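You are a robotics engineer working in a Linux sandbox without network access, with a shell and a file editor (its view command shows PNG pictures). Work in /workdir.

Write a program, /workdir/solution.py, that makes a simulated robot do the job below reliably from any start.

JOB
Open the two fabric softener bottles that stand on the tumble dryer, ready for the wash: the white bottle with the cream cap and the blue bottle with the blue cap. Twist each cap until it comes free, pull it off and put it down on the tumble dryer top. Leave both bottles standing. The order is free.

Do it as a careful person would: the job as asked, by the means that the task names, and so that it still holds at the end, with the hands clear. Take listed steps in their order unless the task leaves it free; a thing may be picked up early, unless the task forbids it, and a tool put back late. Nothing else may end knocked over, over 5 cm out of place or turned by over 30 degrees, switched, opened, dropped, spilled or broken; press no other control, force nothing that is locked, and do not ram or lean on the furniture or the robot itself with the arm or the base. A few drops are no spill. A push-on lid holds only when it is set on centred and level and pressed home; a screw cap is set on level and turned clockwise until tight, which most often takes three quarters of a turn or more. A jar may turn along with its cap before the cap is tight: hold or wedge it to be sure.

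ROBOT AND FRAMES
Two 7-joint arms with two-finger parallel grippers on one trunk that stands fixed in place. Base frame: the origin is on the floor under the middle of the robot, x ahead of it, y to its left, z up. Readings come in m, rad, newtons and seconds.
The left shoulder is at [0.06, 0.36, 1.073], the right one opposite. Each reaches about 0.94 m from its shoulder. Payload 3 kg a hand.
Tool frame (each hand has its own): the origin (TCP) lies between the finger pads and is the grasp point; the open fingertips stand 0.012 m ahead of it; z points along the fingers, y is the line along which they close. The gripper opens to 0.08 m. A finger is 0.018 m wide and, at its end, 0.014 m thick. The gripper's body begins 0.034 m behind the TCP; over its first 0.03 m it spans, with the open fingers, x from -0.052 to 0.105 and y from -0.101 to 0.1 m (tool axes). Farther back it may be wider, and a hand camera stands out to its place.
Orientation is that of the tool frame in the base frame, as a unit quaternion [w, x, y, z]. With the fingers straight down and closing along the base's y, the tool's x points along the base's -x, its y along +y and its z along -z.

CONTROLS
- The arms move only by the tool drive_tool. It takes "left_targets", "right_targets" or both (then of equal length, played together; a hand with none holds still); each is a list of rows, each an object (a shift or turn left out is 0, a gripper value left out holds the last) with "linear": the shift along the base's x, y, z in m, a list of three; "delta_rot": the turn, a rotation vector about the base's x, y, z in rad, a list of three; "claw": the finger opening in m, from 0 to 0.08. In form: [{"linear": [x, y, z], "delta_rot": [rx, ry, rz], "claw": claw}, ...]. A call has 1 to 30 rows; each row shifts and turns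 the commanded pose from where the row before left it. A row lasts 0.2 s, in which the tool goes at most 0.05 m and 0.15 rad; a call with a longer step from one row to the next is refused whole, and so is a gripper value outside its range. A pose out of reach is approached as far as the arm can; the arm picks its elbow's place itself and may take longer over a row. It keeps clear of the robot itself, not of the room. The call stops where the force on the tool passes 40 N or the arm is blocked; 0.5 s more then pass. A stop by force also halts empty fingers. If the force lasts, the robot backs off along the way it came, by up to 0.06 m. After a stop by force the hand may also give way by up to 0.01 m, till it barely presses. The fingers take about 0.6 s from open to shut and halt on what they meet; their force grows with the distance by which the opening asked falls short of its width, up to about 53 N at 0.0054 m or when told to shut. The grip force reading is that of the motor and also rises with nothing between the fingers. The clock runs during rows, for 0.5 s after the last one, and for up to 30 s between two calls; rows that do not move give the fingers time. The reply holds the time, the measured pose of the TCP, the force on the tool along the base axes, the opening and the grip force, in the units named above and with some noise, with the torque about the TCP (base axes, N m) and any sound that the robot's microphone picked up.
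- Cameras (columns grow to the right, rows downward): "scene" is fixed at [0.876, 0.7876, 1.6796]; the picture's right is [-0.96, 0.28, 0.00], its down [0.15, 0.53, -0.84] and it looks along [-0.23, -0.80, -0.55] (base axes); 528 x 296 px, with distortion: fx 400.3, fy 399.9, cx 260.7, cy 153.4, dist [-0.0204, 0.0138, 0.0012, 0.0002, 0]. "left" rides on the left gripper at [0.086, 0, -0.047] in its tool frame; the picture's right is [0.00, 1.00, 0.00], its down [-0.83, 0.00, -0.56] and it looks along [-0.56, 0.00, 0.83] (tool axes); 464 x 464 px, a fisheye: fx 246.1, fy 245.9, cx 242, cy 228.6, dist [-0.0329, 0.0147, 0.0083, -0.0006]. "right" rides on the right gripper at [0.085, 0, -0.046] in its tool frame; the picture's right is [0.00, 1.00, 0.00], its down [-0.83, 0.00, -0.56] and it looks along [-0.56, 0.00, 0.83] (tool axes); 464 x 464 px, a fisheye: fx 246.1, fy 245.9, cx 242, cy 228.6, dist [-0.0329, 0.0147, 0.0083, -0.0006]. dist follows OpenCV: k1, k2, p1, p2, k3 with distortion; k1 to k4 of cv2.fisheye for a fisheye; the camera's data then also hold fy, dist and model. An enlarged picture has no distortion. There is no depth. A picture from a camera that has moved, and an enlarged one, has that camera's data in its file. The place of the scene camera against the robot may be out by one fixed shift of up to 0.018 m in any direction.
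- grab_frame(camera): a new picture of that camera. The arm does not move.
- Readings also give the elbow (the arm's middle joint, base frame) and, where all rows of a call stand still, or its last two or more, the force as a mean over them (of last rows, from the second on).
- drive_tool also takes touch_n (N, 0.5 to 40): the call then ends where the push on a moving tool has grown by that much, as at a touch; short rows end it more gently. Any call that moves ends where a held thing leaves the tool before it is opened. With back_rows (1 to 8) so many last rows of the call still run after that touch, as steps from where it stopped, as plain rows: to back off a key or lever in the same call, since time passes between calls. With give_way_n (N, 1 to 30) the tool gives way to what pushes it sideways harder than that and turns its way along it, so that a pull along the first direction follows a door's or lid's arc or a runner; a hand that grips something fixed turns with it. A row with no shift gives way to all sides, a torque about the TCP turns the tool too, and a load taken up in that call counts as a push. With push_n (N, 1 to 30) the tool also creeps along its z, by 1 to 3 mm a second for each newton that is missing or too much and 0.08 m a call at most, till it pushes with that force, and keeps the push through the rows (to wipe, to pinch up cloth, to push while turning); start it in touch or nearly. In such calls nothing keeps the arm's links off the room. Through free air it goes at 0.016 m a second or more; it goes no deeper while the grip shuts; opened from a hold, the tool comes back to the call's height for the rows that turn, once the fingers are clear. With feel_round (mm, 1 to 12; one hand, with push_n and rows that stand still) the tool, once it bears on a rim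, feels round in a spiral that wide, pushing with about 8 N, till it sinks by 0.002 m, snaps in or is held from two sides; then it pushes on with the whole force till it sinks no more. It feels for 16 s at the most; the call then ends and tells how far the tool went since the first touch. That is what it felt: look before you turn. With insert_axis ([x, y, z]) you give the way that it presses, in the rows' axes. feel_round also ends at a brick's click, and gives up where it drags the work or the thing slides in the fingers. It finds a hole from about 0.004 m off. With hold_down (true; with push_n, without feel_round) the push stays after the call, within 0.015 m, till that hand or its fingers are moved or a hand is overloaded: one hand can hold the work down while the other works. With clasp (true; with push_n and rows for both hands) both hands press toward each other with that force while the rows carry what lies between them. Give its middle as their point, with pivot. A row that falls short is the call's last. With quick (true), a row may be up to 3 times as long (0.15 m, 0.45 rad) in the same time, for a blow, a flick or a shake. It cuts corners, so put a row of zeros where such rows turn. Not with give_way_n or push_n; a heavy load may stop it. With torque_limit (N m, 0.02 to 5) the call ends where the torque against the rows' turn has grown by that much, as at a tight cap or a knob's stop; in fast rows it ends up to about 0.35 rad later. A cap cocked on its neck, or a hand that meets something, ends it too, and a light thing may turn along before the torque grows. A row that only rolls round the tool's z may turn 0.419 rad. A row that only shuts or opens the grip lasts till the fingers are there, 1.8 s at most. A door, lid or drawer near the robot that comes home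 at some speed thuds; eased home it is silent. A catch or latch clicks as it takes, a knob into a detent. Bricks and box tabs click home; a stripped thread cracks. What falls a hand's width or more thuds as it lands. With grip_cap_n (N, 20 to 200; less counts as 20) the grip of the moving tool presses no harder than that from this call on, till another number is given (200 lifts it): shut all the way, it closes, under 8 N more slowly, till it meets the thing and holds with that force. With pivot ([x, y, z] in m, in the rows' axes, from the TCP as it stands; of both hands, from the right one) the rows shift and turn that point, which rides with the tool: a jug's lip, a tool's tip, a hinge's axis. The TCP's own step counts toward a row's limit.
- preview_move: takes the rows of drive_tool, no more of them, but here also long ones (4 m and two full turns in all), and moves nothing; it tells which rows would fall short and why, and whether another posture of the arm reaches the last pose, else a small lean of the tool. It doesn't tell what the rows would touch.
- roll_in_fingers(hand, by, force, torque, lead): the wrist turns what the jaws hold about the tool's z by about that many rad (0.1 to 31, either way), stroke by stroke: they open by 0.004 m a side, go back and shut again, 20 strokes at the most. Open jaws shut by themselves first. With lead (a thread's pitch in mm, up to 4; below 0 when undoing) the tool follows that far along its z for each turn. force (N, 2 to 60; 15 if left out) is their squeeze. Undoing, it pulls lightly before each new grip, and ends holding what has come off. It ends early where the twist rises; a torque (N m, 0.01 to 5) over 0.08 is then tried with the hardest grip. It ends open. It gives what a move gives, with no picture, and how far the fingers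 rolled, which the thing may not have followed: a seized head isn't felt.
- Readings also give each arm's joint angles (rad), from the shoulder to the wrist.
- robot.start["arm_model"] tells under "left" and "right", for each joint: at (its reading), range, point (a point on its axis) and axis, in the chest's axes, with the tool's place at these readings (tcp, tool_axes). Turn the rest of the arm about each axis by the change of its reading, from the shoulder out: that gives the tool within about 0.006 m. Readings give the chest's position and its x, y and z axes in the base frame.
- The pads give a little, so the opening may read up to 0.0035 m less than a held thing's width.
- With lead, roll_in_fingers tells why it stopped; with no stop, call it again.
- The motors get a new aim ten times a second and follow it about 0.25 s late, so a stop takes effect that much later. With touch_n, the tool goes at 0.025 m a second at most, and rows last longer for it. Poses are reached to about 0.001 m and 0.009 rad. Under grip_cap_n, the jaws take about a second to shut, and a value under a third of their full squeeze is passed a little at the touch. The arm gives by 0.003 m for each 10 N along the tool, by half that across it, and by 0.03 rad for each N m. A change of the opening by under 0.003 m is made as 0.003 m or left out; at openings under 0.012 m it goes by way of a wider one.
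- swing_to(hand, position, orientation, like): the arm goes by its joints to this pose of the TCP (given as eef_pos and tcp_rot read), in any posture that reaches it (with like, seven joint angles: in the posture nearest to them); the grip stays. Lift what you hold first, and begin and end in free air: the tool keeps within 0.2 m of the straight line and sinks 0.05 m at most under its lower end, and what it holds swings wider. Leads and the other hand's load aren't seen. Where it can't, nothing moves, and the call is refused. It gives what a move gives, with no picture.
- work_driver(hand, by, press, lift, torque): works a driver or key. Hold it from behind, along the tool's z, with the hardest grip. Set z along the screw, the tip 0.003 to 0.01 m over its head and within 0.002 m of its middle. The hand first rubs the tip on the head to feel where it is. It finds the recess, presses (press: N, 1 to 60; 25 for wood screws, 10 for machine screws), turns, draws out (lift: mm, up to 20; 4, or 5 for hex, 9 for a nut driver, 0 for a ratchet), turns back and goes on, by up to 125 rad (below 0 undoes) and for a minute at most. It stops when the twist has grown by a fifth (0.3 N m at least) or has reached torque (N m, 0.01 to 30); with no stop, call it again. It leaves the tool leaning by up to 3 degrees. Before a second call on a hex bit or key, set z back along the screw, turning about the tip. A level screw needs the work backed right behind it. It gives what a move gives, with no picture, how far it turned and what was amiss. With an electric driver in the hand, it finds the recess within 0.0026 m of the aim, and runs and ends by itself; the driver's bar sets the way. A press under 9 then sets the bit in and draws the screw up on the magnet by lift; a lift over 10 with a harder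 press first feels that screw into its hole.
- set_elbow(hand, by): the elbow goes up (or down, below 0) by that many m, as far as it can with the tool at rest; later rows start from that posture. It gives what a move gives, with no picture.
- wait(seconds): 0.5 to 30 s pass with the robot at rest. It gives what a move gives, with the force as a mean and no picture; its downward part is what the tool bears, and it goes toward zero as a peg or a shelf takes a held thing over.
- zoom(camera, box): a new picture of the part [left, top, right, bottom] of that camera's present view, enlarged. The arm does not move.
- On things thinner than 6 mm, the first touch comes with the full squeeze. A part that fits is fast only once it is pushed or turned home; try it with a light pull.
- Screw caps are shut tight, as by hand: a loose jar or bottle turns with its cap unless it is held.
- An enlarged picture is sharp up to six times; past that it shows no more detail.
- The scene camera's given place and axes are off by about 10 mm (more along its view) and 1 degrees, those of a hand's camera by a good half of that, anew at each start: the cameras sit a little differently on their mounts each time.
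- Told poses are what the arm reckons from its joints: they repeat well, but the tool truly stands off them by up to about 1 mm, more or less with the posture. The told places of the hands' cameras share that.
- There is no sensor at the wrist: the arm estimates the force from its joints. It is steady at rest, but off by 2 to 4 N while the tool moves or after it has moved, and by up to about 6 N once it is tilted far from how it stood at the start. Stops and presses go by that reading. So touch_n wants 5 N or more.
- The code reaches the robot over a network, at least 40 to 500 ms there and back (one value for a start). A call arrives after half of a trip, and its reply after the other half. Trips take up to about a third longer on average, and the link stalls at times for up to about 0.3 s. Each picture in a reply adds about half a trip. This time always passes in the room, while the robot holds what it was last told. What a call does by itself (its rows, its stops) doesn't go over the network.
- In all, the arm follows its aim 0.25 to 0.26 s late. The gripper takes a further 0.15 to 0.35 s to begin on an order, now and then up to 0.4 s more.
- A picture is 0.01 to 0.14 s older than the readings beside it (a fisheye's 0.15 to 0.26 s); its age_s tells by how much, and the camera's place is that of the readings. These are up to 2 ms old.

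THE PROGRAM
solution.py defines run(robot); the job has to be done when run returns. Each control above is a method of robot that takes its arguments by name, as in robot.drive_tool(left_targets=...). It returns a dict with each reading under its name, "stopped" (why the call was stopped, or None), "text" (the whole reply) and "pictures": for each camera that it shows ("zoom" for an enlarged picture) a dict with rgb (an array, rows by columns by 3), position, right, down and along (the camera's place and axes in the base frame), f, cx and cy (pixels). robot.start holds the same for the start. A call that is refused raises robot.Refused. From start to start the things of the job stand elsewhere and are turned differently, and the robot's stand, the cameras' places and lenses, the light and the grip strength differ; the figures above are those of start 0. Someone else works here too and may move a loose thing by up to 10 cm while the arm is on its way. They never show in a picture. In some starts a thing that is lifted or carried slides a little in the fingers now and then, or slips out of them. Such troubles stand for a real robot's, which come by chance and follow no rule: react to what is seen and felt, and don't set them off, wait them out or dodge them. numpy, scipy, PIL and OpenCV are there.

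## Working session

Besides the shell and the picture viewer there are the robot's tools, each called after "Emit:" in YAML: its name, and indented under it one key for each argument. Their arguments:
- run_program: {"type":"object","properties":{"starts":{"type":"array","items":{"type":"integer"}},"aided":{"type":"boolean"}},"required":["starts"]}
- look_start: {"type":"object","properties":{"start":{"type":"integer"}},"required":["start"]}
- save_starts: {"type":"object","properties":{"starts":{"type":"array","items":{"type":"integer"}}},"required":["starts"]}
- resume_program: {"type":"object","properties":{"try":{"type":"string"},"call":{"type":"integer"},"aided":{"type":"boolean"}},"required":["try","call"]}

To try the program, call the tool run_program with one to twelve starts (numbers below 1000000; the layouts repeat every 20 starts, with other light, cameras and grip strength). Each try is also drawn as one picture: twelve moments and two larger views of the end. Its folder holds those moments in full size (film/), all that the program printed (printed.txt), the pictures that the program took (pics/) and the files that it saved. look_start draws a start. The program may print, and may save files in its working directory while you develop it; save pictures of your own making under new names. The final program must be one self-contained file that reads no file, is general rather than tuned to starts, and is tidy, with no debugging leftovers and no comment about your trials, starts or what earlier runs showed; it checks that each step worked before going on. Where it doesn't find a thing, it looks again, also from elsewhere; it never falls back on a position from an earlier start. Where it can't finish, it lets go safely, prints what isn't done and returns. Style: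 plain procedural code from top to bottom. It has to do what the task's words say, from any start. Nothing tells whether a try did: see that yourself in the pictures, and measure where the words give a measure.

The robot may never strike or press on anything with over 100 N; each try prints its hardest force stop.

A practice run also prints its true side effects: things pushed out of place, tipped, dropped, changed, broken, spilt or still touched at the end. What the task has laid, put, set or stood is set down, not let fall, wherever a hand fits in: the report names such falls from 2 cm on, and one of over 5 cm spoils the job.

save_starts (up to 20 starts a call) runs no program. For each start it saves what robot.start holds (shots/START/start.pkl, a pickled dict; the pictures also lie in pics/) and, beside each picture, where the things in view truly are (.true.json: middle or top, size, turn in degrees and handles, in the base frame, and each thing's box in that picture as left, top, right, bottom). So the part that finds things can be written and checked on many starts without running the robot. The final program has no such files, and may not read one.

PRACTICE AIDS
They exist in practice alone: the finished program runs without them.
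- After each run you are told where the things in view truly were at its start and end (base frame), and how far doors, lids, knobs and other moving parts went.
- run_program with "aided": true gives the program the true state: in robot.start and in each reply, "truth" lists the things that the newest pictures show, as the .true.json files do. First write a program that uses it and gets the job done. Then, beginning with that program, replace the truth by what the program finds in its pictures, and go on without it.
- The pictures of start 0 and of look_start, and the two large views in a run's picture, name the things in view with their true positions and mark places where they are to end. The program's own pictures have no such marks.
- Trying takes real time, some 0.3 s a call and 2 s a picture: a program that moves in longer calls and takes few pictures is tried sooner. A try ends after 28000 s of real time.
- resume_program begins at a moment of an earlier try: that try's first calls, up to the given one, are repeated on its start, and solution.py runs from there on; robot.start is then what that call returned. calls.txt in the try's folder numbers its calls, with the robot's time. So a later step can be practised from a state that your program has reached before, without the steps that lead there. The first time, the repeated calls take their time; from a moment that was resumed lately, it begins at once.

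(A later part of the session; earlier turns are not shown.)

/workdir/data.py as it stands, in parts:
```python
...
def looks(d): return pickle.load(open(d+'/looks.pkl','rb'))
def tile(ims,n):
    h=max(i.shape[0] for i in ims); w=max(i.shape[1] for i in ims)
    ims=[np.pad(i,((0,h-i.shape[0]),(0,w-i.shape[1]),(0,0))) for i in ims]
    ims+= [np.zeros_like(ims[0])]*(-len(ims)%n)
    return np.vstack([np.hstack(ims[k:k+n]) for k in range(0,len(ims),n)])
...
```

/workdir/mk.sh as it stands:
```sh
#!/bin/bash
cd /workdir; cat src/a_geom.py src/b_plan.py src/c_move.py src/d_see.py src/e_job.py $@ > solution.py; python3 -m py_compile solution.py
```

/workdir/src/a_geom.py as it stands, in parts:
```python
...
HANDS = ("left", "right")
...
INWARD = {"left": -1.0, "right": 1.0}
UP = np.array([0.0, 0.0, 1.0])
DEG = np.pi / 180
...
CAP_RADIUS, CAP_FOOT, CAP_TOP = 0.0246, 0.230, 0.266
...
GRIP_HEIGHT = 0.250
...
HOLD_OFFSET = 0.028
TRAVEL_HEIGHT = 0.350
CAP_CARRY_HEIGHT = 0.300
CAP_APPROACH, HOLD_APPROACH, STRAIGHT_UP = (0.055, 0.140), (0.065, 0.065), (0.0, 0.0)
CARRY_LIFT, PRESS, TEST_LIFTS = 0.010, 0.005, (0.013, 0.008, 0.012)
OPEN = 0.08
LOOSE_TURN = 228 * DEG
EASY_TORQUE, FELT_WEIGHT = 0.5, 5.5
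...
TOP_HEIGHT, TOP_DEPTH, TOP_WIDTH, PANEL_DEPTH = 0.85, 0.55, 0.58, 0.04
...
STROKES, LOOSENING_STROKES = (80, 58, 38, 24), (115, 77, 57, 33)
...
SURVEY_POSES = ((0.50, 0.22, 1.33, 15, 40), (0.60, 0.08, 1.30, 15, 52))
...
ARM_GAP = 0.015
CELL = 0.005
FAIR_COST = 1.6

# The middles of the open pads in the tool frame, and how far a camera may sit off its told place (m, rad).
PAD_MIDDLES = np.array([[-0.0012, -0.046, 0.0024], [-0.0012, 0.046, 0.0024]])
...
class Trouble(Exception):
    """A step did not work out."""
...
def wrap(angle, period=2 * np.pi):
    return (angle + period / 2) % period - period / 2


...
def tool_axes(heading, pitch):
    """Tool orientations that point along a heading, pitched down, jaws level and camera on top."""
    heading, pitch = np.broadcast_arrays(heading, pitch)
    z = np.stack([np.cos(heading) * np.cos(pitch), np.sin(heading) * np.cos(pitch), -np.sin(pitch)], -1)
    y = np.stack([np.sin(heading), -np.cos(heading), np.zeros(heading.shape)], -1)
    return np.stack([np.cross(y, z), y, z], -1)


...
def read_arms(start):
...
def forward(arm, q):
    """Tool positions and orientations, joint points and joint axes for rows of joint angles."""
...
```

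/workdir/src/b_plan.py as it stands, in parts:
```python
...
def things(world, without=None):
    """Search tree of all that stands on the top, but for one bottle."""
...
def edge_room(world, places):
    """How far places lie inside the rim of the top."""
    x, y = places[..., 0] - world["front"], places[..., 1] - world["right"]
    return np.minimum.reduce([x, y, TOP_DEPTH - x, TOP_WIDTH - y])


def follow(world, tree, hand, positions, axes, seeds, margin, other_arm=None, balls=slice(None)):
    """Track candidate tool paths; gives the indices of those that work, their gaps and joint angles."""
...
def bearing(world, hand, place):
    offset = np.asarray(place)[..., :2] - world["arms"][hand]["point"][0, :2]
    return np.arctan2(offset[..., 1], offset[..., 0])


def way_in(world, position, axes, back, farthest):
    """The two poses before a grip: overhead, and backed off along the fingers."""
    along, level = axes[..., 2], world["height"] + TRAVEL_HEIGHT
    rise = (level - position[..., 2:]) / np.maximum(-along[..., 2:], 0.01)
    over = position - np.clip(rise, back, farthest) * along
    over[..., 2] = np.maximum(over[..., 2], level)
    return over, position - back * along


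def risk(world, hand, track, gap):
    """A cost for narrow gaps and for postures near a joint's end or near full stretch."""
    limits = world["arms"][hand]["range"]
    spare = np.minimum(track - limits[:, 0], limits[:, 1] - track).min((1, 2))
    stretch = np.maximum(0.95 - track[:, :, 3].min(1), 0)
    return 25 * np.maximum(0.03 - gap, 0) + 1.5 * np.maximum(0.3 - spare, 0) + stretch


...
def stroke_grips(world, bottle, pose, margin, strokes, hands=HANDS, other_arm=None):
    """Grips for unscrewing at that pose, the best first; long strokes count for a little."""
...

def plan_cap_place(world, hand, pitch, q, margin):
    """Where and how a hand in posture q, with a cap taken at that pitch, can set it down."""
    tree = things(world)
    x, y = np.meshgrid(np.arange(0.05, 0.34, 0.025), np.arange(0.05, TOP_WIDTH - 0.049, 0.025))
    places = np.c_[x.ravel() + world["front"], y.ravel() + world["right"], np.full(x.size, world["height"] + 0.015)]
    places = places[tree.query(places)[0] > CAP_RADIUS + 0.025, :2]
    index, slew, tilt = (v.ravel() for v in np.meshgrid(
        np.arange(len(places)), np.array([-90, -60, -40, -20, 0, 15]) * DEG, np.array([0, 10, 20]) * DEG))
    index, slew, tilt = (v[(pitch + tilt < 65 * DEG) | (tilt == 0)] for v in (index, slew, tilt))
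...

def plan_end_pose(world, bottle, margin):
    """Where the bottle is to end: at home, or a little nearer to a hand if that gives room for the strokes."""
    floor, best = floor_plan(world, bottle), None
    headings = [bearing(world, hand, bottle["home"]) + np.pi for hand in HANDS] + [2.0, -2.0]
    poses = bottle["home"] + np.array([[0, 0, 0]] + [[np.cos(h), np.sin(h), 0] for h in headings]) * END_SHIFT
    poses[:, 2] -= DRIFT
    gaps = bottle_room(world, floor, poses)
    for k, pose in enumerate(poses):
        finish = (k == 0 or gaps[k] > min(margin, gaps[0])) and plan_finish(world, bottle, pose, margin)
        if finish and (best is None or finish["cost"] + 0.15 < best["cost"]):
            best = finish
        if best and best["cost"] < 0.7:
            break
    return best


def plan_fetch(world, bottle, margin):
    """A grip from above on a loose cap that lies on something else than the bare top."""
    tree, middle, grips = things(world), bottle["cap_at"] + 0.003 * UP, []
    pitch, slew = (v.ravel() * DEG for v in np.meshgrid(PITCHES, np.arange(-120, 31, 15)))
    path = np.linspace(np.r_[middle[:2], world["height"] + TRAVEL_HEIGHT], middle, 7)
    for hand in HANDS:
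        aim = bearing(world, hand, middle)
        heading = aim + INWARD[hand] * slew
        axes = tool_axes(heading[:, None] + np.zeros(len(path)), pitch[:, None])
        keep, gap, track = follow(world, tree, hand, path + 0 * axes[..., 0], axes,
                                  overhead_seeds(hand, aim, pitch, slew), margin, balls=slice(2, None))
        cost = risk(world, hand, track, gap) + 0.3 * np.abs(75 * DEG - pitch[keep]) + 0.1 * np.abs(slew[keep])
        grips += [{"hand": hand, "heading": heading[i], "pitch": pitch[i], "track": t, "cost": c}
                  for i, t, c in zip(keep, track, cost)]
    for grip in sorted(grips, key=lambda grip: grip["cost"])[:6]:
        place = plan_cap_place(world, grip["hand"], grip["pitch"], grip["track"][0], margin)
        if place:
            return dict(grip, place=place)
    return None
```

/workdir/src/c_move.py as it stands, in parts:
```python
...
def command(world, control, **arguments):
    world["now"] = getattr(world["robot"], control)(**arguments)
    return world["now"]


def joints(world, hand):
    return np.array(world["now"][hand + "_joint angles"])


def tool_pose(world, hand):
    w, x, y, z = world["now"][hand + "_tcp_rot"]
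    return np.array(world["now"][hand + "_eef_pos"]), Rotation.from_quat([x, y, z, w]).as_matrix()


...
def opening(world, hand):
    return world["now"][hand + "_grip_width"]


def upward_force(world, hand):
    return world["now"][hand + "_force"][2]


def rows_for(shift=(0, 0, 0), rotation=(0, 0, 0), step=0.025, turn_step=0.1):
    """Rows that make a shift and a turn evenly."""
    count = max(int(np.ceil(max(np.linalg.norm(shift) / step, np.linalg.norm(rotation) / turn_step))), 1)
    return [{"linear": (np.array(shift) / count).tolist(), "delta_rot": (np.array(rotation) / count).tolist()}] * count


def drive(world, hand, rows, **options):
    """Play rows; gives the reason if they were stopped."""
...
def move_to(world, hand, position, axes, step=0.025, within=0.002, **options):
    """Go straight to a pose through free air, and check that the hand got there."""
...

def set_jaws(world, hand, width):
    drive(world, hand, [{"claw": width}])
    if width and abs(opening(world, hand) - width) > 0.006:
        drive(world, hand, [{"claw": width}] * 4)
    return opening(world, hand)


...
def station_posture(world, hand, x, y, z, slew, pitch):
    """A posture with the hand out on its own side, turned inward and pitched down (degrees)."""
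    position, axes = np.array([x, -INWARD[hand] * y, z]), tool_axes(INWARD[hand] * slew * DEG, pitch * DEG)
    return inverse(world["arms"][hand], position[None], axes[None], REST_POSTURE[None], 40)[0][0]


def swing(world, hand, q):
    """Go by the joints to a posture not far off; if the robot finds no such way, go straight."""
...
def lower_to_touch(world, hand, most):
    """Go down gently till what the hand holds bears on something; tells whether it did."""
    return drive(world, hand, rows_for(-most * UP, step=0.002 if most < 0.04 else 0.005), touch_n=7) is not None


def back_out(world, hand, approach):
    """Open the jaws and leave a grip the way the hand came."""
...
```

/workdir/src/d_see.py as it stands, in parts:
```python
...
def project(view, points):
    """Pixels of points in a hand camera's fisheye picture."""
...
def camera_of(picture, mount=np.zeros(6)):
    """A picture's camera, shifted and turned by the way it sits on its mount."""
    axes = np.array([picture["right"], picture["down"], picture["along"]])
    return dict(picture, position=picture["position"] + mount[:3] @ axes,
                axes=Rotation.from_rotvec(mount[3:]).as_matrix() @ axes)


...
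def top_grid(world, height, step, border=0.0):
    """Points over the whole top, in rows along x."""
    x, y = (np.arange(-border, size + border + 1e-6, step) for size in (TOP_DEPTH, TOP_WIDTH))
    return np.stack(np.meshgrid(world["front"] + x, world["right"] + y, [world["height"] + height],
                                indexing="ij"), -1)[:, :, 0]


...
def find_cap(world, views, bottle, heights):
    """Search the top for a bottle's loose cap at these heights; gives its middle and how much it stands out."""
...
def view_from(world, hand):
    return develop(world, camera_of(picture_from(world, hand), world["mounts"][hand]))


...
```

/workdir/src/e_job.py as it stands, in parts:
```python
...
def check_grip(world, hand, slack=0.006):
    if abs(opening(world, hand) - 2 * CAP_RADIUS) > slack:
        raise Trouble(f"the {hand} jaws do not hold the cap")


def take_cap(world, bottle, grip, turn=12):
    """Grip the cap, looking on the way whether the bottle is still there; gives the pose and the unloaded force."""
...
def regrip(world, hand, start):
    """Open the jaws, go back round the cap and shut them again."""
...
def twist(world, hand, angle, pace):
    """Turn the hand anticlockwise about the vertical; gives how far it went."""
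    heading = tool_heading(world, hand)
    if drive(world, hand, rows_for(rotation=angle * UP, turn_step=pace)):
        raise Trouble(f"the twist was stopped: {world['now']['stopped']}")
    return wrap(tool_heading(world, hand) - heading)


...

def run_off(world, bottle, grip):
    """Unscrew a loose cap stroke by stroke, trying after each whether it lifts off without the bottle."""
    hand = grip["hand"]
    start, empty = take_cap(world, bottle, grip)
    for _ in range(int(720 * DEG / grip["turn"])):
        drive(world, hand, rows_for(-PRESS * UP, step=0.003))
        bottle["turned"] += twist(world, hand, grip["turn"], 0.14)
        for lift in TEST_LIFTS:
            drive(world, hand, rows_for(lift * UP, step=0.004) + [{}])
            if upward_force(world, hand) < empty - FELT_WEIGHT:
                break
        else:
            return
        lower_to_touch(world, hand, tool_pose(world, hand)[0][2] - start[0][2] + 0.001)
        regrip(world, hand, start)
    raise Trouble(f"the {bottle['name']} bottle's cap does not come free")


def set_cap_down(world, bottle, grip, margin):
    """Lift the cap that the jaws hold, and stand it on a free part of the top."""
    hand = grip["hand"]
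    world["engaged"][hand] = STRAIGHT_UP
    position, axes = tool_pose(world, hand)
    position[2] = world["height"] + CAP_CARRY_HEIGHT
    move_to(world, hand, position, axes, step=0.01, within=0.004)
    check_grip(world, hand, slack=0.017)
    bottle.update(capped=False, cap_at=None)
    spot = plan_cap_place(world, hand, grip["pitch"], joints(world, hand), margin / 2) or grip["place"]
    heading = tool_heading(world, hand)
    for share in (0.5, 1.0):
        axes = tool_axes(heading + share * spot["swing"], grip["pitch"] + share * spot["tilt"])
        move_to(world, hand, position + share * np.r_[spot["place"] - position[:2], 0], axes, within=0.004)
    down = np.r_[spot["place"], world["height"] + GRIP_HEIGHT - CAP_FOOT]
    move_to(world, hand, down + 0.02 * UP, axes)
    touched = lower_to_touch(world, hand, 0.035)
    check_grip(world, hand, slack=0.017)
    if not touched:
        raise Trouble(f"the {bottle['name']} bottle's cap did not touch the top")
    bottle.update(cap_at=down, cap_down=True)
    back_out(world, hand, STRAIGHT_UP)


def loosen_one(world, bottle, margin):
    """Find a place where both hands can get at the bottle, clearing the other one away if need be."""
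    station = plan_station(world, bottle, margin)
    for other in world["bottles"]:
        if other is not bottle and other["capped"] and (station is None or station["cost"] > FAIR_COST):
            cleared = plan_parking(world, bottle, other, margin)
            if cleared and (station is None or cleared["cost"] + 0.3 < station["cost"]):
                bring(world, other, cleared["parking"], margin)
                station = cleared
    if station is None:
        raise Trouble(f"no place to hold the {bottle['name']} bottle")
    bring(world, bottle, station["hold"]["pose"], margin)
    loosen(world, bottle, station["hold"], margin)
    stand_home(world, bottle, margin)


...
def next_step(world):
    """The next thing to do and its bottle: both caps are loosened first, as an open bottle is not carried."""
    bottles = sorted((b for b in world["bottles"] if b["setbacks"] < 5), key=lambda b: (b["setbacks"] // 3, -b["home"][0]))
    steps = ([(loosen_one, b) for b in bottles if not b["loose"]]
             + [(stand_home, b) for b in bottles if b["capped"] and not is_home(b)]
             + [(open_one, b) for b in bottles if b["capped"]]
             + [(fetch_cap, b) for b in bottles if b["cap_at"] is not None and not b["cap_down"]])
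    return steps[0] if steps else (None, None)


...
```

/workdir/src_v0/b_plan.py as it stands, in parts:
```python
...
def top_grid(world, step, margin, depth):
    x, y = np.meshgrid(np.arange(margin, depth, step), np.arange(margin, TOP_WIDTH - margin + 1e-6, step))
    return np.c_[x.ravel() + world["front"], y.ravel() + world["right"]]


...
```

View /workdir/t.png

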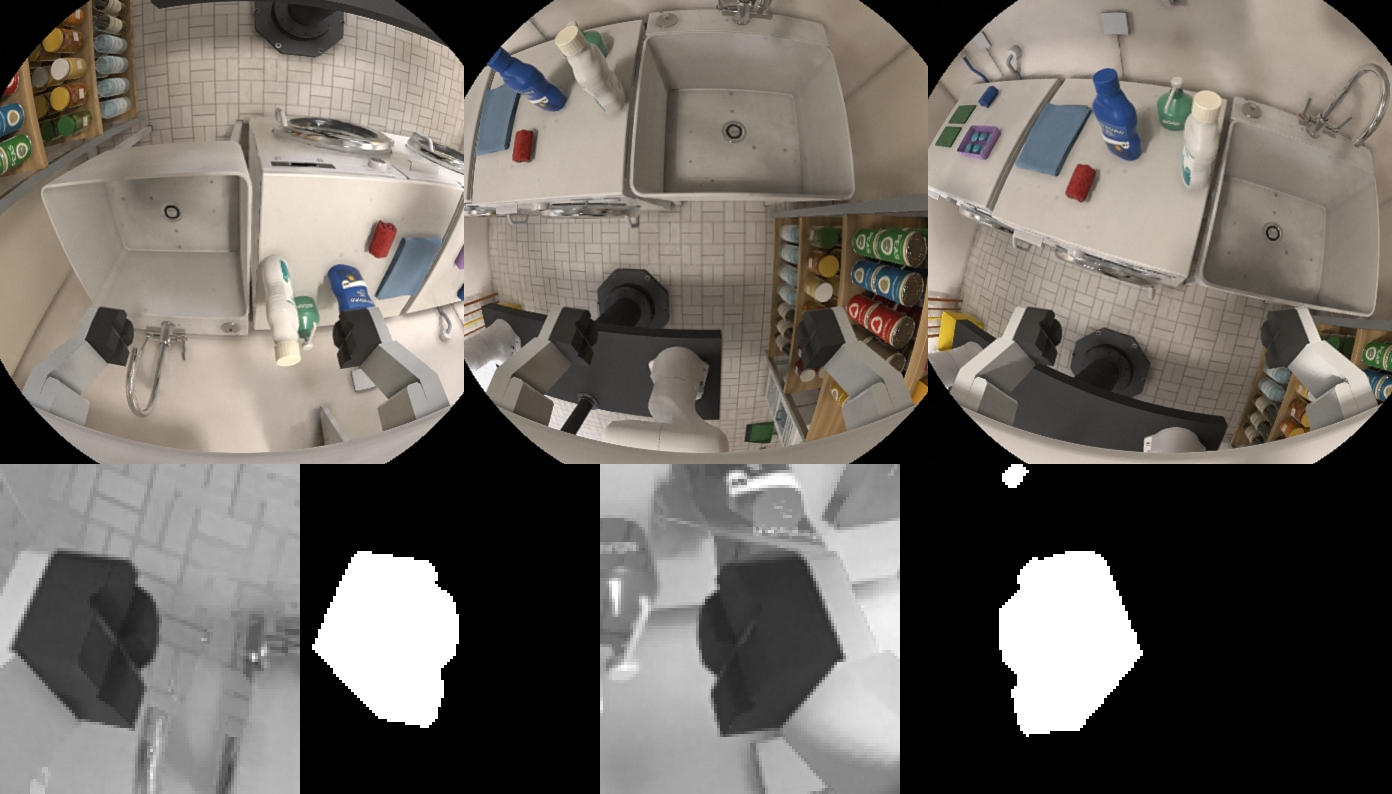

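```bash
cd /workdir && cat > src/z_drop.py <<'EOF'


GRIP, HAND, NAME, DX = 20, "left", "blue", 0.0


def run(robot):
    world = {"robot": robot, "now": robot.start, "arms": read_arms(robot.start), "mounts": {"left": np.zeros(6), "right": np.zeros(6)}, "engaged": {},
             "height": TOP_HEIGHT, "front": 0.58, "right": -0.24, "clutter": np.zeros((0, 3)), "bottles": []}
    p0 = tool_pose(world, HAND)[0]
    print(p0, opening(world, HAND), world["now"][HAND + "_gripper_force"])
    s = drive(world, HAND, rows_for([DX, 0, -0.26]), grip_cap_n=GRIP)
    print(s, tool_pose(world, HAND)[0], opening(world, HAND), world["now"][HAND + "_gripper_force"], world["now"].get("heard"))
    print(command(world, "wait", seconds=3).get("heard"))
    set_jaws(world, HAND, OPEN)
    p, a = tool_pose(world, HAND)
    move_to(world, HAND, np.r_[p[:2], 1.2], a)
    views = []
    for pose in SURVEY_POSES[:1]:
        swing(world, HAND, station_posture(world, HAND, *pose))
        views.append(view_from(world, HAND))
    world["bottles"] = [{"name": "blue", "pose": np.array([0.823, 0.0, 2.95]), "capped": False, "cap_at": None}, {"name": "white", "pose": np.array([0.685, -0.075, 2.5]), "capped": True, "cap_at": None}]
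    print(find_cap(world, views, {"name": NAME, "cap_at": None}, [0.02]))
EOF
./mk.sh src/z_drop.py; sed -n 200,208p runs/017_start103/calls.txt
```

```text
200 435.1 s drive_tool
201 437.0 s drive_tool
202 438.6 s drive_tool
203 440.3 s drive_tool
204 441.8 s drive_tool
205 444.6 s drive_tool
206 446.6 s drive_tool
207 448.2 s drive_tool
208 449.9 s drive_tool
```

Emit:
resume_program:
  try: "017_start103"
  call: 206

```text
start 103: the program ran to its end; ended at 459 s after 6 calls; force stops 0; side effects: none; picture: runs/018_start103/film.png
truly, at the start (base frame, m): fabric softener middle [0.685, -0.079, 0.981], turned 141.0 degrees; tumble dryer top top [0.855, 0.05, 0.85], turned -90.0 degrees; fabric softener middle [0.849, 0.006, 0.981], turned 174.0 degrees; lid middle [0.685, -0.079, 1.098], turned 141.0 degrees; lid middle [0.849, 0.006, 1.098], turned 174.0 degrees
truly, at the end (base frame, m): fabric softener middle [0.681, -0.075, 0.981], turned 139.0 degrees; tumble dryer top top [0.855, 0.05, 0.85], turned -90.0 degrees; fabric softener middle [0.82, 0.004, 0.981], turned -173.0 degrees; lid middle [0.681, -0.075, 1.101], turned 7.0 degrees; penne box middle [0.428, -0.872, 1.235], turned -180.0 degrees
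truly, parts that move: soap jar pump slides from 0 (shut) to 13 (open) mm: -0 at the start, -0 to -0 on the way, -0 at the end; tumble dryer program dial turns from 0 (shut) to 315 (open) degrees: -0 at the start, -0 to -0 on the way, -0 at the end; tumble dryer water tank slides from 0 (shut) to 200 (open) mm: 0 at the start, 0 to 0 on the way, 0 at the end; tap spout turns from 0 (shut) to 60 (open) degrees: 0 at the start, 0 to 0 on the way, 0 at the end
[0.675  0.1638 1.1498] 0.0488 58.3
stopped in row 5 (left hand): the held thing left the tool; the commanded pose is now the measured one [0.6749 0.1633 1.0354] 0.0398 0.0 thud
None
(array([0.614, 0.25 , 0.87 ]), np.float32(0.1551786))
```

```bash
cd /workdir && sed -i 's/^GRIP, HAND, NAME, DX = .*/GRIP, HAND, NAME, DX = 200, "left", "blue", 0.01/' src/z_drop.py && ./mk.sh src/z_drop.py
```

```text
(no output)
```

Emit:
resume_program:
  try: "017_start103"
  call: 206

```text
start 103: the program ran to its end; ended at 462 s after 6 calls; force stops 0; side effects: none; picture: runs/019_start103/film.png
truly, at the start (base frame, m): fabric softener middle [0.685, -0.079, 0.981], turned 141.0 degrees; tumble dryer top top [0.855, 0.05, 0.85], turned -90.0 degrees; fabric softener middle [0.849, 0.006, 0.981], turned 174.0 degrees; lid middle [0.685, -0.079, 1.098], turned 141.0 degrees; lid middle [0.849, 0.006, 1.098], turned 174.0 degrees
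truly, at the end (base frame, m): fabric softener middle [0.681, -0.075, 0.981], turned 139.0 degrees; tumble dryer top top [0.855, 0.05, 0.85], turned -90.0 degrees; fabric softener middle [0.82, 0.004, 0.981], turned -173.0 degrees; lid middle [0.681, -0.075, 1.101], turned 7.0 degrees; penne box middle [0.428, -0.872, 1.235], turned -180.0 degrees
truly, parts that move: tumble dryer water tank slides from 0 (shut) to 200 (open) mm: 0 at the start, 0 to 0 on the way, 0 at the end; tumble dryer program dial turns from 0 (shut) to 315 (open) degrees: -0 at the start, -0 to -0 on the way, -0 at the end; soap jar pump slides from 0 (shut) to 13 (open) mm: -0 at the start, -0 to -0 on the way, -0 at the end
[0.675  0.1638 1.1498] 0.0488 58.3
None [0.6839 0.1645 0.8909] 0.0488 58.4 None
None
(array([0.69 , 0.158, 0.87 ]), np.float32(0.40984297))
```

```bash
cd /workdir && sed -i 's/^GRIP, HAND, NAME, DX = .*/GRIP, HAND, NAME, DX = 20, "left", "blue", 0.01/' src/z_drop.py && ./mk.sh src/z_drop.py
```

```text
(no output)
```

Emit:
resume_program:
  try: "017_start103"
  call: 206

```text
start 103: the program ran to its end; ended at 461 s after 6 calls; force stops 0; side effects: none; picture: runs/020_start103/film.png
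truly, at the start (base frame, m): fabric softener middle [0.685, -0.079, 0.981], turned 141.0 degrees; tumble dryer top top [0.855, 0.05, 0.85], turned -90.0 degrees; fabric softener middle [0.849, 0.006, 0.981], turned 174.0 degrees; lid middle [0.685, -0.079, 1.098], turned 141.0 degrees; lid middle [0.849, 0.006, 1.098], turned 174.0 degrees
truly, at the end (base frame, m): fabric softener middle [0.681, -0.075, 0.981], turned 139.0 degrees; tumble dryer top top [0.855, 0.05, 0.85], turned -90.0 degrees; fabric softener middle [0.82, 0.004, 0.981], turned -173.0 degrees; lid middle [0.681, -0.075, 1.101], turned 7.0 degrees; penne box middle [0.428, -0.872, 1.235], turned -180.0 degrees
truly, parts that move: tumble dryer water tank slides from 0 (shut) to 200 (open) mm: 0 at the start, 0 to 0 on the way, 0 at the end; tumble dryer program dial turns from 0 (shut) to 315 (open) degrees: -0 at the start, -0 to -0 on the way, -0 at the end; soap jar pump slides from 0 (shut) to 13 (open) mm: -0 at the start, -0 to -0 on the way, -0 at the end
[0.675  0.1638 1.1498] 0.0488 58.3
None [0.6841 0.1643 0.8903] 0.0488 16.9 None
None
(array([0.694, 0.174, 0.87 ]), np.float32(0.41165137))
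```

```bash
cd /workdir && sed -i 's/^GRIP, HAND, NAME, DX = .*/GRIP, HAND, NAME, DX = 200, "left", "blue", -0.01/' src/z_drop.py && ./mk.sh src/z_drop.py
```

```text
(no output)
```

Emit:
resume_program:
  try: "017_start103"
  call: 206

```text
start 103: the program ran to its end; ended at 462 s after 6 calls; force stops 0; side effects: none; picture: runs/021_start103/film.png
truly, at the start (base frame, m): fabric softener middle [0.685, -0.079, 0.981], turned 141.0 degrees; tumble dryer top top [0.855, 0.05, 0.85], turned -90.0 degrees; fabric softener middle [0.849, 0.006, 0.981], turned 174.0 degrees; lid middle [0.685, -0.079, 1.098], turned 141.0 degrees; lid middle [0.849, 0.006, 1.098], turned 174.0 degrees
truly, at the end (base frame, m): fabric softener middle [0.681, -0.075, 0.981], turned 139.0 degrees; tumble dryer top top [0.855, 0.05, 0.85], turned -90.0 degrees; fabric softener middle [0.82, 0.004, 0.981], turned -173.0 degrees; lid middle [0.681, -0.075, 1.101], turned 7.0 degrees; penne box middle [0.428, -0.872, 1.235], turned -180.0 degrees
truly, parts that move: tumble dryer water tank slides from 0 (shut) to 200 (open) mm: 0 at the start, 0 to 0 on the way, 0 at the end; tumble dryer program dial turns from 0 (shut) to 315 (open) degrees: -0 at the start, -0 to -0 on the way, -0 at the end; soap jar pump slides from 0 (shut) to 13 (open) mm: -0 at the start, -0 to -0 on the way, -0 at the end
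[0.675  0.1638 1.1498] 0.0488 58.3
None [0.6643 0.1638 0.8901] 0.0488 58.4 None
None
(array([0.674, 0.166, 0.87 ]), np.float32(0.40706676))
```

```bash
cd /workdir && sed -i 's/^GRIP, HAND, NAME, DX = .*/GRIP, HAND, NAME, DX = 20, "left", "blue", -0.01/' src/z_drop.py && ./mk.sh src/z_drop.py
```

```text
(no output)
```

Emit:
resume_program:
  try: "017_start103"
  call: 206

```text
start 103: the program ran to its end; ended at 461 s after 6 calls; force stops 0; side effects: none; picture: runs/022_start103/film.png
truly, at the start (base frame, m): fabric softener middle [0.685, -0.079, 0.981], turned 141.0 degrees; tumble dryer top top [0.855, 0.05, 0.85], turned -90.0 degrees; fabric softener middle [0.849, 0.006, 0.981], turned 174.0 degrees; lid middle [0.685, -0.079, 1.098], turned 141.0 degrees; lid middle [0.849, 0.006, 1.098], turned 174.0 degrees
truly, at the end (base frame, m): fabric softener middle [0.681, -0.075, 0.981], turned 139.0 degrees; tumble dryer top top [0.855, 0.05, 0.85], turned -90.0 degrees; fabric softener middle [0.82, 0.004, 0.981], turned -173.0 degrees; lid middle [0.681, -0.075, 1.101], turned 7.0 degrees; penne box middle [0.428, -0.872, 1.235], turned -180.0 degrees
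truly, parts that move: tumble dryer water tank slides from 0 (shut) to 200 (open) mm: 0 at the start, 0 to 0 on the way, 0 at the end; tumble dryer program dial turns from 0 (shut) to 315 (open) degrees: -0 at the start, -0 to -0 on the way, -0 at the end; soap jar pump slides from 0 (shut) to 13 (open) mm: -0 at the start, -0 to -0 on the way, -0 at the end
[0.675  0.1638 1.1498] 0.0488 58.3
None [0.6643 0.1643 0.891 ] 0.0488 17.7 None
None
(array([0.678, 0.178, 0.87 ]), np.float32(0.40630013))
```

```bash
cd /workdir && cp -r src src_v2 && rm src/z_drop.py && python - <<'EOF'
import re
def sub(f, old, new):
    s=open(f).read(); assert s.count(old)==1,(f,old,s.count(old)); open(f,"w").write(s.replace(old,new))
def between(f, a, b, new):
    s=open(f).read(); i=s.index(a); j=s.index(b,i) if b else len(s); open(f,"w").write(s[:i]+new+s[j:])

sub("src/a_geom.py","""TRAVEL_HEIGHT = 0.350
CAP_CARRY_HEIGHT = 0.300
CAP_APPROACH, HOLD_APPROACH, STRAIGHT_UP = (0.055, 0.140), (0.065, 0.065), (0.0, 0.0)
CARRY_LIFT, PRESS, TEST_LIFTS = 0.010, 0.005, (0.013, 0.008, 0.012)
""","""CARRY_LIFT, CAP_LIFT, PRESS, TEST_LIFTS = 0.010, 0.031, 0.005, (0.013, 0.009, 0.014)
# Ways to a grip: the least and the most that they run along the fingers, and the height they start from.
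CAP_APPROACH, HOLD_APPROACH, STRAIGHT_UP = (0.055, 0.140, 0.35), (0.065, 0.065, 0.35), (0.0, 0.0, 0.31)
""")
sub("src/b_plan.py","""def way_in(world, position, axes, back, farthest):""","""def way_in(world, position, axes, back, farthest, height):""")
sub("src/b_plan.py","world[\"height\"] + TRAVEL_HEIGHT\n    rise","world[\"height\"] + height\n    rise")

between("src/b_plan.py","def plan_cap_place(","def plan_end_pose(",'''def cap_paths(world, hand, pitch, q, places):
    """Ways for a cap from posture q to these places, and their costs: level, then sloping, down, and up again."""
    start, start_axes = (v[0] for v in forward(world["arms"][hand], q[None])[:2])
    index, slew, tilt, level = (v.ravel() for v in np.meshgrid(
        np.arange(len(places)), np.array([-90, -60, -40, -20, 0, 15]) * DEG, np.array([0, 10, 20]) * DEG,
        [0.06, 0.11, 0.18, 1.0]))
    usable = (pitch + tilt < 65 * DEG) | (tilt == 0)
    place, slew, tilt, level = (v[usable] for v in (places[index], slew, tilt, level))
    first, wound = np.arctan2(start_axes[0, 1], -start_axes[1, 1]), INWARD[hand] * (-np.pi - q[6] - slew)
    swing = wrap(bearing(world, hand, place) + INWARD[hand] * slew - first + wound) - wound
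    level = np.minimum(level / np.linalg.norm(place - start[:2], axis=1), 1)[:, None]
    share = np.hstack([level * np.linspace(0, 1, 4), level + (1 - level) * np.linspace(0, 1, 8), 0 * level + [1] * 5])
    high, low = start[2] + CAP_LIFT - world["height"], GRIP_HEIGHT - CAP_FOOT
    heights = np.r_[[high] * 4, np.linspace(high, low + 0.02, 8), np.linspace(low + 0.004, STRAIGHT_UP[2], 5)]
    positions = np.dstack([start[:2] + share[..., None] * (place - start[:2])[:, None],
                           0 * share + heights + world["height"]])
    rim = edge_room(world, positions[:, 1:CAP_ROWS])
    steps = np.linalg.norm(np.diff(positions[:, :CAP_ROWS], axis=1), axis=2)
    cost = (5.0 * (steps * np.exp(-rim / (0.4 * heights[1:CAP_ROWS]))).sum(1) + 4.0 * np.maximum(0.09 - rim[:, -1], 0)
            + 0.3 * steps.sum(1) + 2.0 * tilt + 0.05 * np.abs(swing))
    return positions, first + share * swing[:, None], pitch + share * tilt[:, None], cost


def plan_cap_place(world, bottle, hand, pitch, q, margin):
    """How a hand in posture q can set down a bottle's cap: by a way that is short, low and far from the rim."""
    others = [other for other in world["bottles"] if other["name"] != bottle["name"]]
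    tree, best = things(dict(world, bottles=others + [dict(bottle, capped=False, cap_at=None)])), None
    places = top_grid(world, 0.015, 0.025, -0.05)[:12].reshape(-1, 3)
    places = places[tree.query(places)[0] > CAP_RADIUS + 0.025, :2]
    positions, headings, pitches, costs = cap_paths(world, hand, pitch, q, places)
    for some in np.array_split(np.argsort(costs), len(costs) // 1500 + 1):
        if best and costs[some[0]] > best["cost"] - 0.1:
            break
        way = positions[some, :CAP_ROWS]
        some = some[tree.query(np.hstack([way[:, 1:], (way[:, 1:] + way[:, :-1]) / 2]))[0].min(1) > CAP_RADIUS + 0.018]
        axes = tool_axes(headings[some], pitches[some])
        keep, gap, track = follow(world, tree, hand, positions[some], axes, np.tile(q, (len(some), 1)), margin,
                                  balls=slice(2, None))
        for k, cost in zip(keep, costs[some[keep]] + risk(world, hand, track, gap)):
            if best is None or cost < best["cost"]:
                best = {"positions": positions[some[k], :CAP_ROWS], "axes": axes[k, :CAP_ROWS], "cost": cost}
    return best


def plan_finish(world, bottle, pose, margin):
    """A grip that can run the cap off at that pose and then set it down."""
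    tried, best = set(), None
    for grip in stroke_grips(world, bottle, pose, margin, STROKES):
        if (grip["hand"], grip["pitch"]) in tried or len(tried) > 3 or (best and grip["cost"] + 0.3 > best["cost"]):
            continue
        tried.add((grip["hand"], grip["pitch"]))
        way = plan_cap_place(world, dict(bottle, pose=pose), grip["hand"], grip["pitch"], grip["track"][-3], margin)
        if way and (best is None or grip["cost"] + way["cost"] < best["cost"]):
            best = dict(grip, cost=grip["cost"] + way["cost"], pose=pose, way=way)
    return best


''')
sub("src/a_geom.py","CELL = 0.005\n","CELL = 0.005\nCAP_ROWS = 12\n")
sub("src/b_plan.py",'world["height"] + TRAVEL_HEIGHT], middle, 7)','world["height"] + STRAIGHT_UP[2]], middle, 7)')
sub("src/b_plan.py",'''        place = plan_cap_place(world, grip["hand"], grip["pitch"], grip["track"][0], margin)
        if place:
            return dict(grip, place=place)''','''        way = plan_cap_place(world, bottle, grip["hand"], grip["pitch"], grip["track"][-1], margin)
        if way:
            return dict(grip, way=way)''')

sub("src/c_move.py",'''def set_jaws(''','''def move_through(world, hand, positions, axes):
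    """Go through a row of poses without a halt, and check that the hand got to the last."""
    here, here_axes = tool_pose(world, hand)
    turns = Rotation.from_matrix(axes @ np.swapaxes([here_axes, *axes[:-1]], 1, 2)).as_rotvec()
    rows = [row for leg in zip(np.diff([here, *positions], axis=0), turns) for row in rows_for(*leg, 0.03, 0.12)]
    if drive(world, hand, rows):
        raise Trouble(f"the {hand} hand was stopped: {world['now']['stopped']}")
    move_to(world, hand, positions[-1], axes[-1], within=0.003)


def set_jaws(''')

between("src/e_job.py","def run_off(","def loosen_one(",'''def run_off(world, bottle, grip, margin):
    """Unscrew a loose cap stroke by stroke till it lifts off without the bottle; gives its way down to the top."""
    hand, way = grip["hand"], None
    start, empty = take_cap(world, bottle, grip)
    for _ in range(int(720 * DEG / grip["turn"])):
        drive(world, hand, rows_for(-PRESS * UP, step=0.003))
        bottle["turned"] += twist(world, hand, grip["turn"], 0.14)
        way = way or plan_cap_place(world, bottle, hand, grip["pitch"], joints(world, hand), margin / 2) or grip["way"]
        for lift in TEST_LIFTS:
            drive(world, hand, rows_for(lift * UP, step=0.004) + [{}])
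            if upward_force(world, hand) < empty - FELT_WEIGHT:
                break
        else:
            return way
        lower_to_touch(world, hand, tool_pose(world, hand)[0][2] - start[0][2] + 0.001)
        regrip(world, hand, start)
    raise Trouble(f"the {bottle['name']} bottle's cap does not come free")


def set_cap_down(world, bottle, hand, way):
    """Take the cap that the jaws have lifted along its way, and stand it on the top."""
    world["engaged"][hand] = STRAIGHT_UP
    check_grip(world, hand, slack=0.017)
    bottle.update(capped=False, cap_at=None)
    move_through(world, hand, way["positions"][1:], way["axes"][1:])
    touched = lower_to_touch(world, hand, 0.035)
    check_grip(world, hand, slack=0.017)
    if not touched:
        raise Trouble(f"the {bottle['name']} bottle's cap did not touch the top")
    bottle.update(cap_at=tool_pose(world, hand)[0], cap_down=True)
    back_out(world, hand, STRAIGHT_UP)


''')
sub("src/e_job.py",'''    run_off(world, bottle, grip)
    set_cap_down(world, bottle, grip, margin)
''','''    set_cap_down(world, bottle, grip["hand"], run_off(world, bottle, grip, margin))
''')
sub("src/e_job.py",'''    check_grip(world, hand, slack=0.017)
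    set_cap_down(world, bottle, grip, margin)
''','''    check_grip(world, hand, slack=0.017)
    move_to(world, hand, grip["way"]["positions"][0], axes, step=0.01, within=0.004)
    set_cap_down(world, bottle, hand, grip["way"])
''')
sub("src/e_job.py",'''    bottles = sorted((b for b in world["bottles"] if b["setbacks"] < 5), key=lambda b: (b["setbacks"] // 3, -b["home"][0]))
''','''    bottles = [b for b in world["bottles"] if b["setbacks"] < 5]
    bottles.sort(key=lambda b: (b["setbacks"] // 3, -b["home"][0]))
''')
EOF
grep -n "TRAVEL_HEIGHT\|CAP_CARRY" src/*.py
cat > q1.py <<'EOF'
# cap ways: old planner against new, on the worlds that the runs perceived
import pickle, sys, glob, time, numpy as np
def load(d):
    g={}; exec("".join(open(f"{d}/{n}.py").read() for n in ("a_geom","b_plan","c_move","d_see","e_job")),g); return g
O,N=load("src_v2"),load("src")
np.set_printoptions(precision=3,suppress=True)
def expo(w,P):
    P=np.vstack([np.linspace(a,b,20) for a,b in zip(P,P[1:])]); st=np.linalg.norm(np.diff(P,axis=0),axis=1)
    h=P[1:,2]-.85; r=np.exp(-N["edge_room"](w,P[1:])/(0.4*h)); return (st*r).sum(), st.sum()
tot=[]
for d in sorted(glob.glob("runs/01[67]_start*"))[int(sys.argv[1])::2]:
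    D=pickle.load(open(d+"/looks.pkl","rb"))
    w=dict(D["looks"][7]["world"]); w["arms"]=N["read_arms"](D["start"])
    if not w["bottles"]:
        w=dict(D["looks"][14]["world"]); w["arms"]=N["read_arms"](D["start"])
    for b in w["bottles"]: b["pose"]=b["home"].copy()
    for b in sorted(w["bottles"],key=lambda b:-b["home"][0]):
        t=time.time(); o=O["plan_end_pose"](w,b,0.01); t1=time.time(); n=N["plan_end_pose"](w,b,0.01); t2=time.time()
        if o is None or n is None: print(d,b["name"],"none",o is None,n is None); continue
        p=o["place"]["place"]; Po=np.array([[*o["pose"][:2],1.13],[*o["pose"][:2],1.15],[*p,1.15],[*p,0.89]])
        Pn=n["way"]["positions"]; eo,en=expo(w,Po),expo(w,Pn)
        tilt=np.degrees(np.arcsin(-n["way"]["axes"][-1][2,2])-n["pitch"])
        print(d[5:],b["name"],"old %s c%.2f e%.3f l%.2f rim%.2f t%.0f"%(o["hand"][0],o["cost"],*eo,N["edge_room"](w,p),t1-t),"| new %s p%.0f c%.2f e%.3f l%.2f rim%.2f level%.2f tilt%.0f t%.0f"%(n["hand"][0],np.degrees(n["pitch"]),n["cost"],*en,N["edge_room"](w,Pn[-1]),np.linalg.norm(Pn[3]-Pn[0]),tilt,t2-t1),flush=True)
        tot.append((eo[0],en[0]))
        b.update(pose=n["pose"],capped=False,cap_at=Pn[-1]-[0,0,0.02])
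print(np.mean(tot,0))
EOF
(OMP_NUM_THREADS=1 python q1.py 0 > o1.txt 2>&1 &  OMP_NUM_THREADS=1 python q1.py 1 > o2.txt 2>&1; wait); cat o1.txt o2.txt
```

```text
016_start0 blue old l c0.80 e0.112 l0.52 rim0.10 t6 | new l p55 c0.78 e0.028 l0.36 rim0.10 level0.06 tilt0 t6
016_start0 white old r c0.65 e0.179 l0.41 rim0.05 t1 | new r p55 c1.04 e0.088 l0.31 rim0.05 level0.06 tilt0 t12
016_start17 white old r c0.73 e0.110 l0.46 rim0.10 t14 | new r p65 c0.93 e0.037 l0.33 rim0.10 level0.06 tilt0 t45
016_start17 blue old l c0.69 e0.101 l0.46 rim0.10 t1 | new l p65 c0.66 e0.031 l0.34 rim0.10 level0.06 tilt0 t1
016_start19 white old r c0.64 e0.166 l0.45 rim0.08 t0 | new r p55 c0.86 e0.069 l0.32 rim0.08 level0.06 tilt0 t26
016_start19 blue old l c0.53 e0.189 l0.48 rim0.10 t1 | new l p77 c0.90 e0.128 l0.34 rim0.10 level0.06 tilt0 t3
017_start101 blue old r c0.80 e0.206 l0.45 rim0.05 t3 | new r p65 c1.01 e0.096 l0.48 rim0.08 level0.18 tilt0 t17
017_start101 white old l c0.95 e0.336 l0.61 rim0.05 t1 | new l p65 c1.06 e0.063 l0.36 rim0.25 level0.06 tilt0 t4
017_start103 blue old l c0.91 e0.180 l0.48 rim0.05 t4 | new l p55 c0.76 e0.033 l0.38 rim0.10 level0.06 tilt0 t5
017_start103 white old r c0.75 e0.182 l0.40 rim0.05 t2 | new r p65 c1.20 e0.106 l0.33 rim0.05 level0.06 tilt0 t8
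017_start105 blue old l c0.99 e0.090 l0.53 rim0.12 t10 | new l p47 c1.23 e0.029 l0.37 rim0.10 level0.06 tilt0 t14
017_start105 white old r c0.50 e0.082 l0.41 rim0.13 t1 | new r p47 c0.70 e0.031 l0.32 rim0.12 level0.06 tilt0 t1
017_start107 blue old l c0.80 e0.116 l0.52 rim0.10 t3 | new l p55 c0.78 e0.030 l0.36 rim0.10 level0.06 tilt0 t4
017_start107 white old r c0.82 e0.265 l0.53 rim0.05 t2 | new r p65 c1.34 e0.156 l0.38 rim0.05 level0.11 tilt0 t13
017_start111 white old r c0.90 e0.221 l0.48 rim0.05 t2 | new r p55 c1.29 e0.091 l0.48 rim0.08 level0.18 tilt0 t16
017_start111 blue old r c0.92 e0.207 l0.43 rim0.05 t1 | new r p77 c1.50 e0.158 l0.35 rim0.05 level0.11 tilt0 t5
017_start113 blue old l c0.73 e0.210 l0.59 rim0.08 t2 | new l p65 c0.76 e0.082 l0.40 rim0.10 level0.11 tilt0 t13
017_start113 white old r c0.86 e0.316 l0.60 rim0.05 t1 | new r p55 c1.50 e0.178 l0.43 rim0.05 level0.11 tilt0 t7
[0.182 0.08 ]
016_start10 blue old r c1.04 e0.190 l0.50 rim0.05 t4 | new r p55 c0.98 e0.042 l0.37 rim0.08 level0.06 tilt0 t8
016_start10 white old r c0.86 e0.263 l0.49 rim0.05 t1 | new r p77 c1.34 e0.182 l0.37 rim0.05 level0.11 tilt0 t6
016_start18 white old r c0.68 e0.146 l0.42 rim0.08 t1 | new r p90 c0.97 e0.095 l0.35 rim0.08 level0.11 tilt0 t16
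016_start18 blue old l c0.83 e0.346 l0.61 rim0.05 t0 | new l p55 c1.94 e0.203 l0.40 rim0.05 level0.16 tilt0 t1
016_start8 blue old l c1.22 e0.149 l0.57 rim0.08 t12 | new l p47 c1.18 e0.026 l0.39 rim0.10 level0.06 tilt0 t23
016_start8 white old l c0.63 e0.194 l0.41 rim0.05 t0 | new l p77 c0.92 e0.108 l0.35 rim0.08 level0.06 tilt0 t9
017_start102 blue old r c0.83 e0.157 l0.65 rim0.10 t2 | new r p55 c0.76 e0.039 l0.42 rim0.10 level0.06 tilt0 t4
017_start102 white old r c0.71 e0.250 l0.53 rim0.05 t2 | new r p55 c1.11 e0.114 l0.35 rim0.08 level0.11 tilt0 t7
017_start104 blue old l c1.01 e0.185 l0.51 rim0.05 t5 | new l p55 c0.90 e0.029 l0.40 rim0.10 level0.06 tilt0 t9
017_start104 white old l c0.57 e0.134 l0.39 rim0.08 t2 | new r p65 c1.12 e0.125 l0.37 rim0.05 level0.11 tilt0 t8
017_start106 blue old l c0.95 e0.058 l0.39 rim0.15 t14 | new l p40 c1.32 e0.031 l0.31 rim0.12 level0.06 tilt-0 t41
017_start106 white old r c0.60 e0.158 l0.44 rim0.10 t0 | new r p55 c1.06 e0.108 l0.36 rim0.10 level0.11 tilt0 t10
017_start109 blue old r c0.59 e0.060 l0.43 rim0.15 t2 | new r p47 c0.76 e0.023 l0.32 rim0.15 level0.06 tilt0 t20
017_start109 white old r c0.56 e0.164 l0.45 rim0.10 t0 | new r p65 c0.83 e0.088 l0.37 rim0.08 level0.06 tilt0 t12
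017_start112 blue old l c1.20 e0.077 l0.53 rim0.15 t7 | new l p34 c1.55 e0.019 l0.36 rim0.12 level0.06 tilt0 t29
017_start112 white old r c0.48 e0.129 l0.44 rim0.10 t0 | new r p55 c0.80 e0.074 l0.32 rim0.10 level0.06 tilt0 t17
017_start114 blue old r c0.85 e0.078 l0.45 rim0.12 t7 | new r p55 c0.75 e0.027 l0.38 rim0.10 level0.06 tilt0 t7
017_start114 white old r c0.65 e0.152 l0.45 rim0.10 t3 | new r p77 c0.97 e0.086 l0.35 rim0.12 level0.11 tilt0 t13
[0.161 0.079]
```

```bash
cd /workdir && sed -i 's/if best and best\["cost"\] < 0.7:/if best and best["cost"] < 1.2:/' src/b_plan.py && cat > m2.py <<'EOF'
import pickle, sys, glob, numpy as np
exec("".join(open(f"src/{n}.py").read() for n in ("a_geom","b_plan","c_move","d_see","e_job")))
np.set_printoptions(precision=1,suppress=True,linewidth=200)
A=[]
for d in sorted(glob.glob("runs/01[67]_start*")):
    D=pickle.load(open(d+"/looks.pkl","rb"))
    for hand in HANDS:
        L=[l for l in D["looks"] if l["camera"]==hand][:3]
        pics=[D["start"]["pictures"][hand]]+[l["pic"] for l in L]
        position,axes=tool_pose({"now":L[-1]["now"]},hand)
        grey=np.max([p["rgb"].mean(2) for p in pics],0)
        row=[]
        for u,v in project(camera_of(pics[-1]),position+PAD_MIDDLES@axes.T).astype(int):
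            res=[]
            for (a,b,pc) in ((50,55,4),(65,65,3)):
                window=grey[v-b:v+b,u-a:u+a]
                dark=ndimage.binary_opening(window<np.percentile(window,[pc,50])@[.55,.45],iterations=2)
                labels=ndimage.label(dark)[0]
                pad=labels==np.argmax(np.bincount(labels.ravel(),dark.ravel()))
                res.append([pad.sum(),*(np.array(ndimage.center_of_mass(pad))[::-1]-[a,b])])
            row+=[*res[0],*(np.array(res[1])-res[0])]
        A.append(row)
A=np.array(A); print(A.min(0)); print(A.max(0)); print(A.mean(0))
EOF
python m2.py
```

```text
[1176.   -30.3  -28.9    0.    -1.    -0.  1166.   -16.4  -28.6   -1.    -2.2   -0.1]
[2043.    32.4   13.5   87.     0.     0.4 2111.    31.8   16.3  232.     2.     4.8]
[1532.3    2.2   -5.6    9.9   -0.     0.  1562.7   -1.    -5.4   16.4   -0.     0.1]
```

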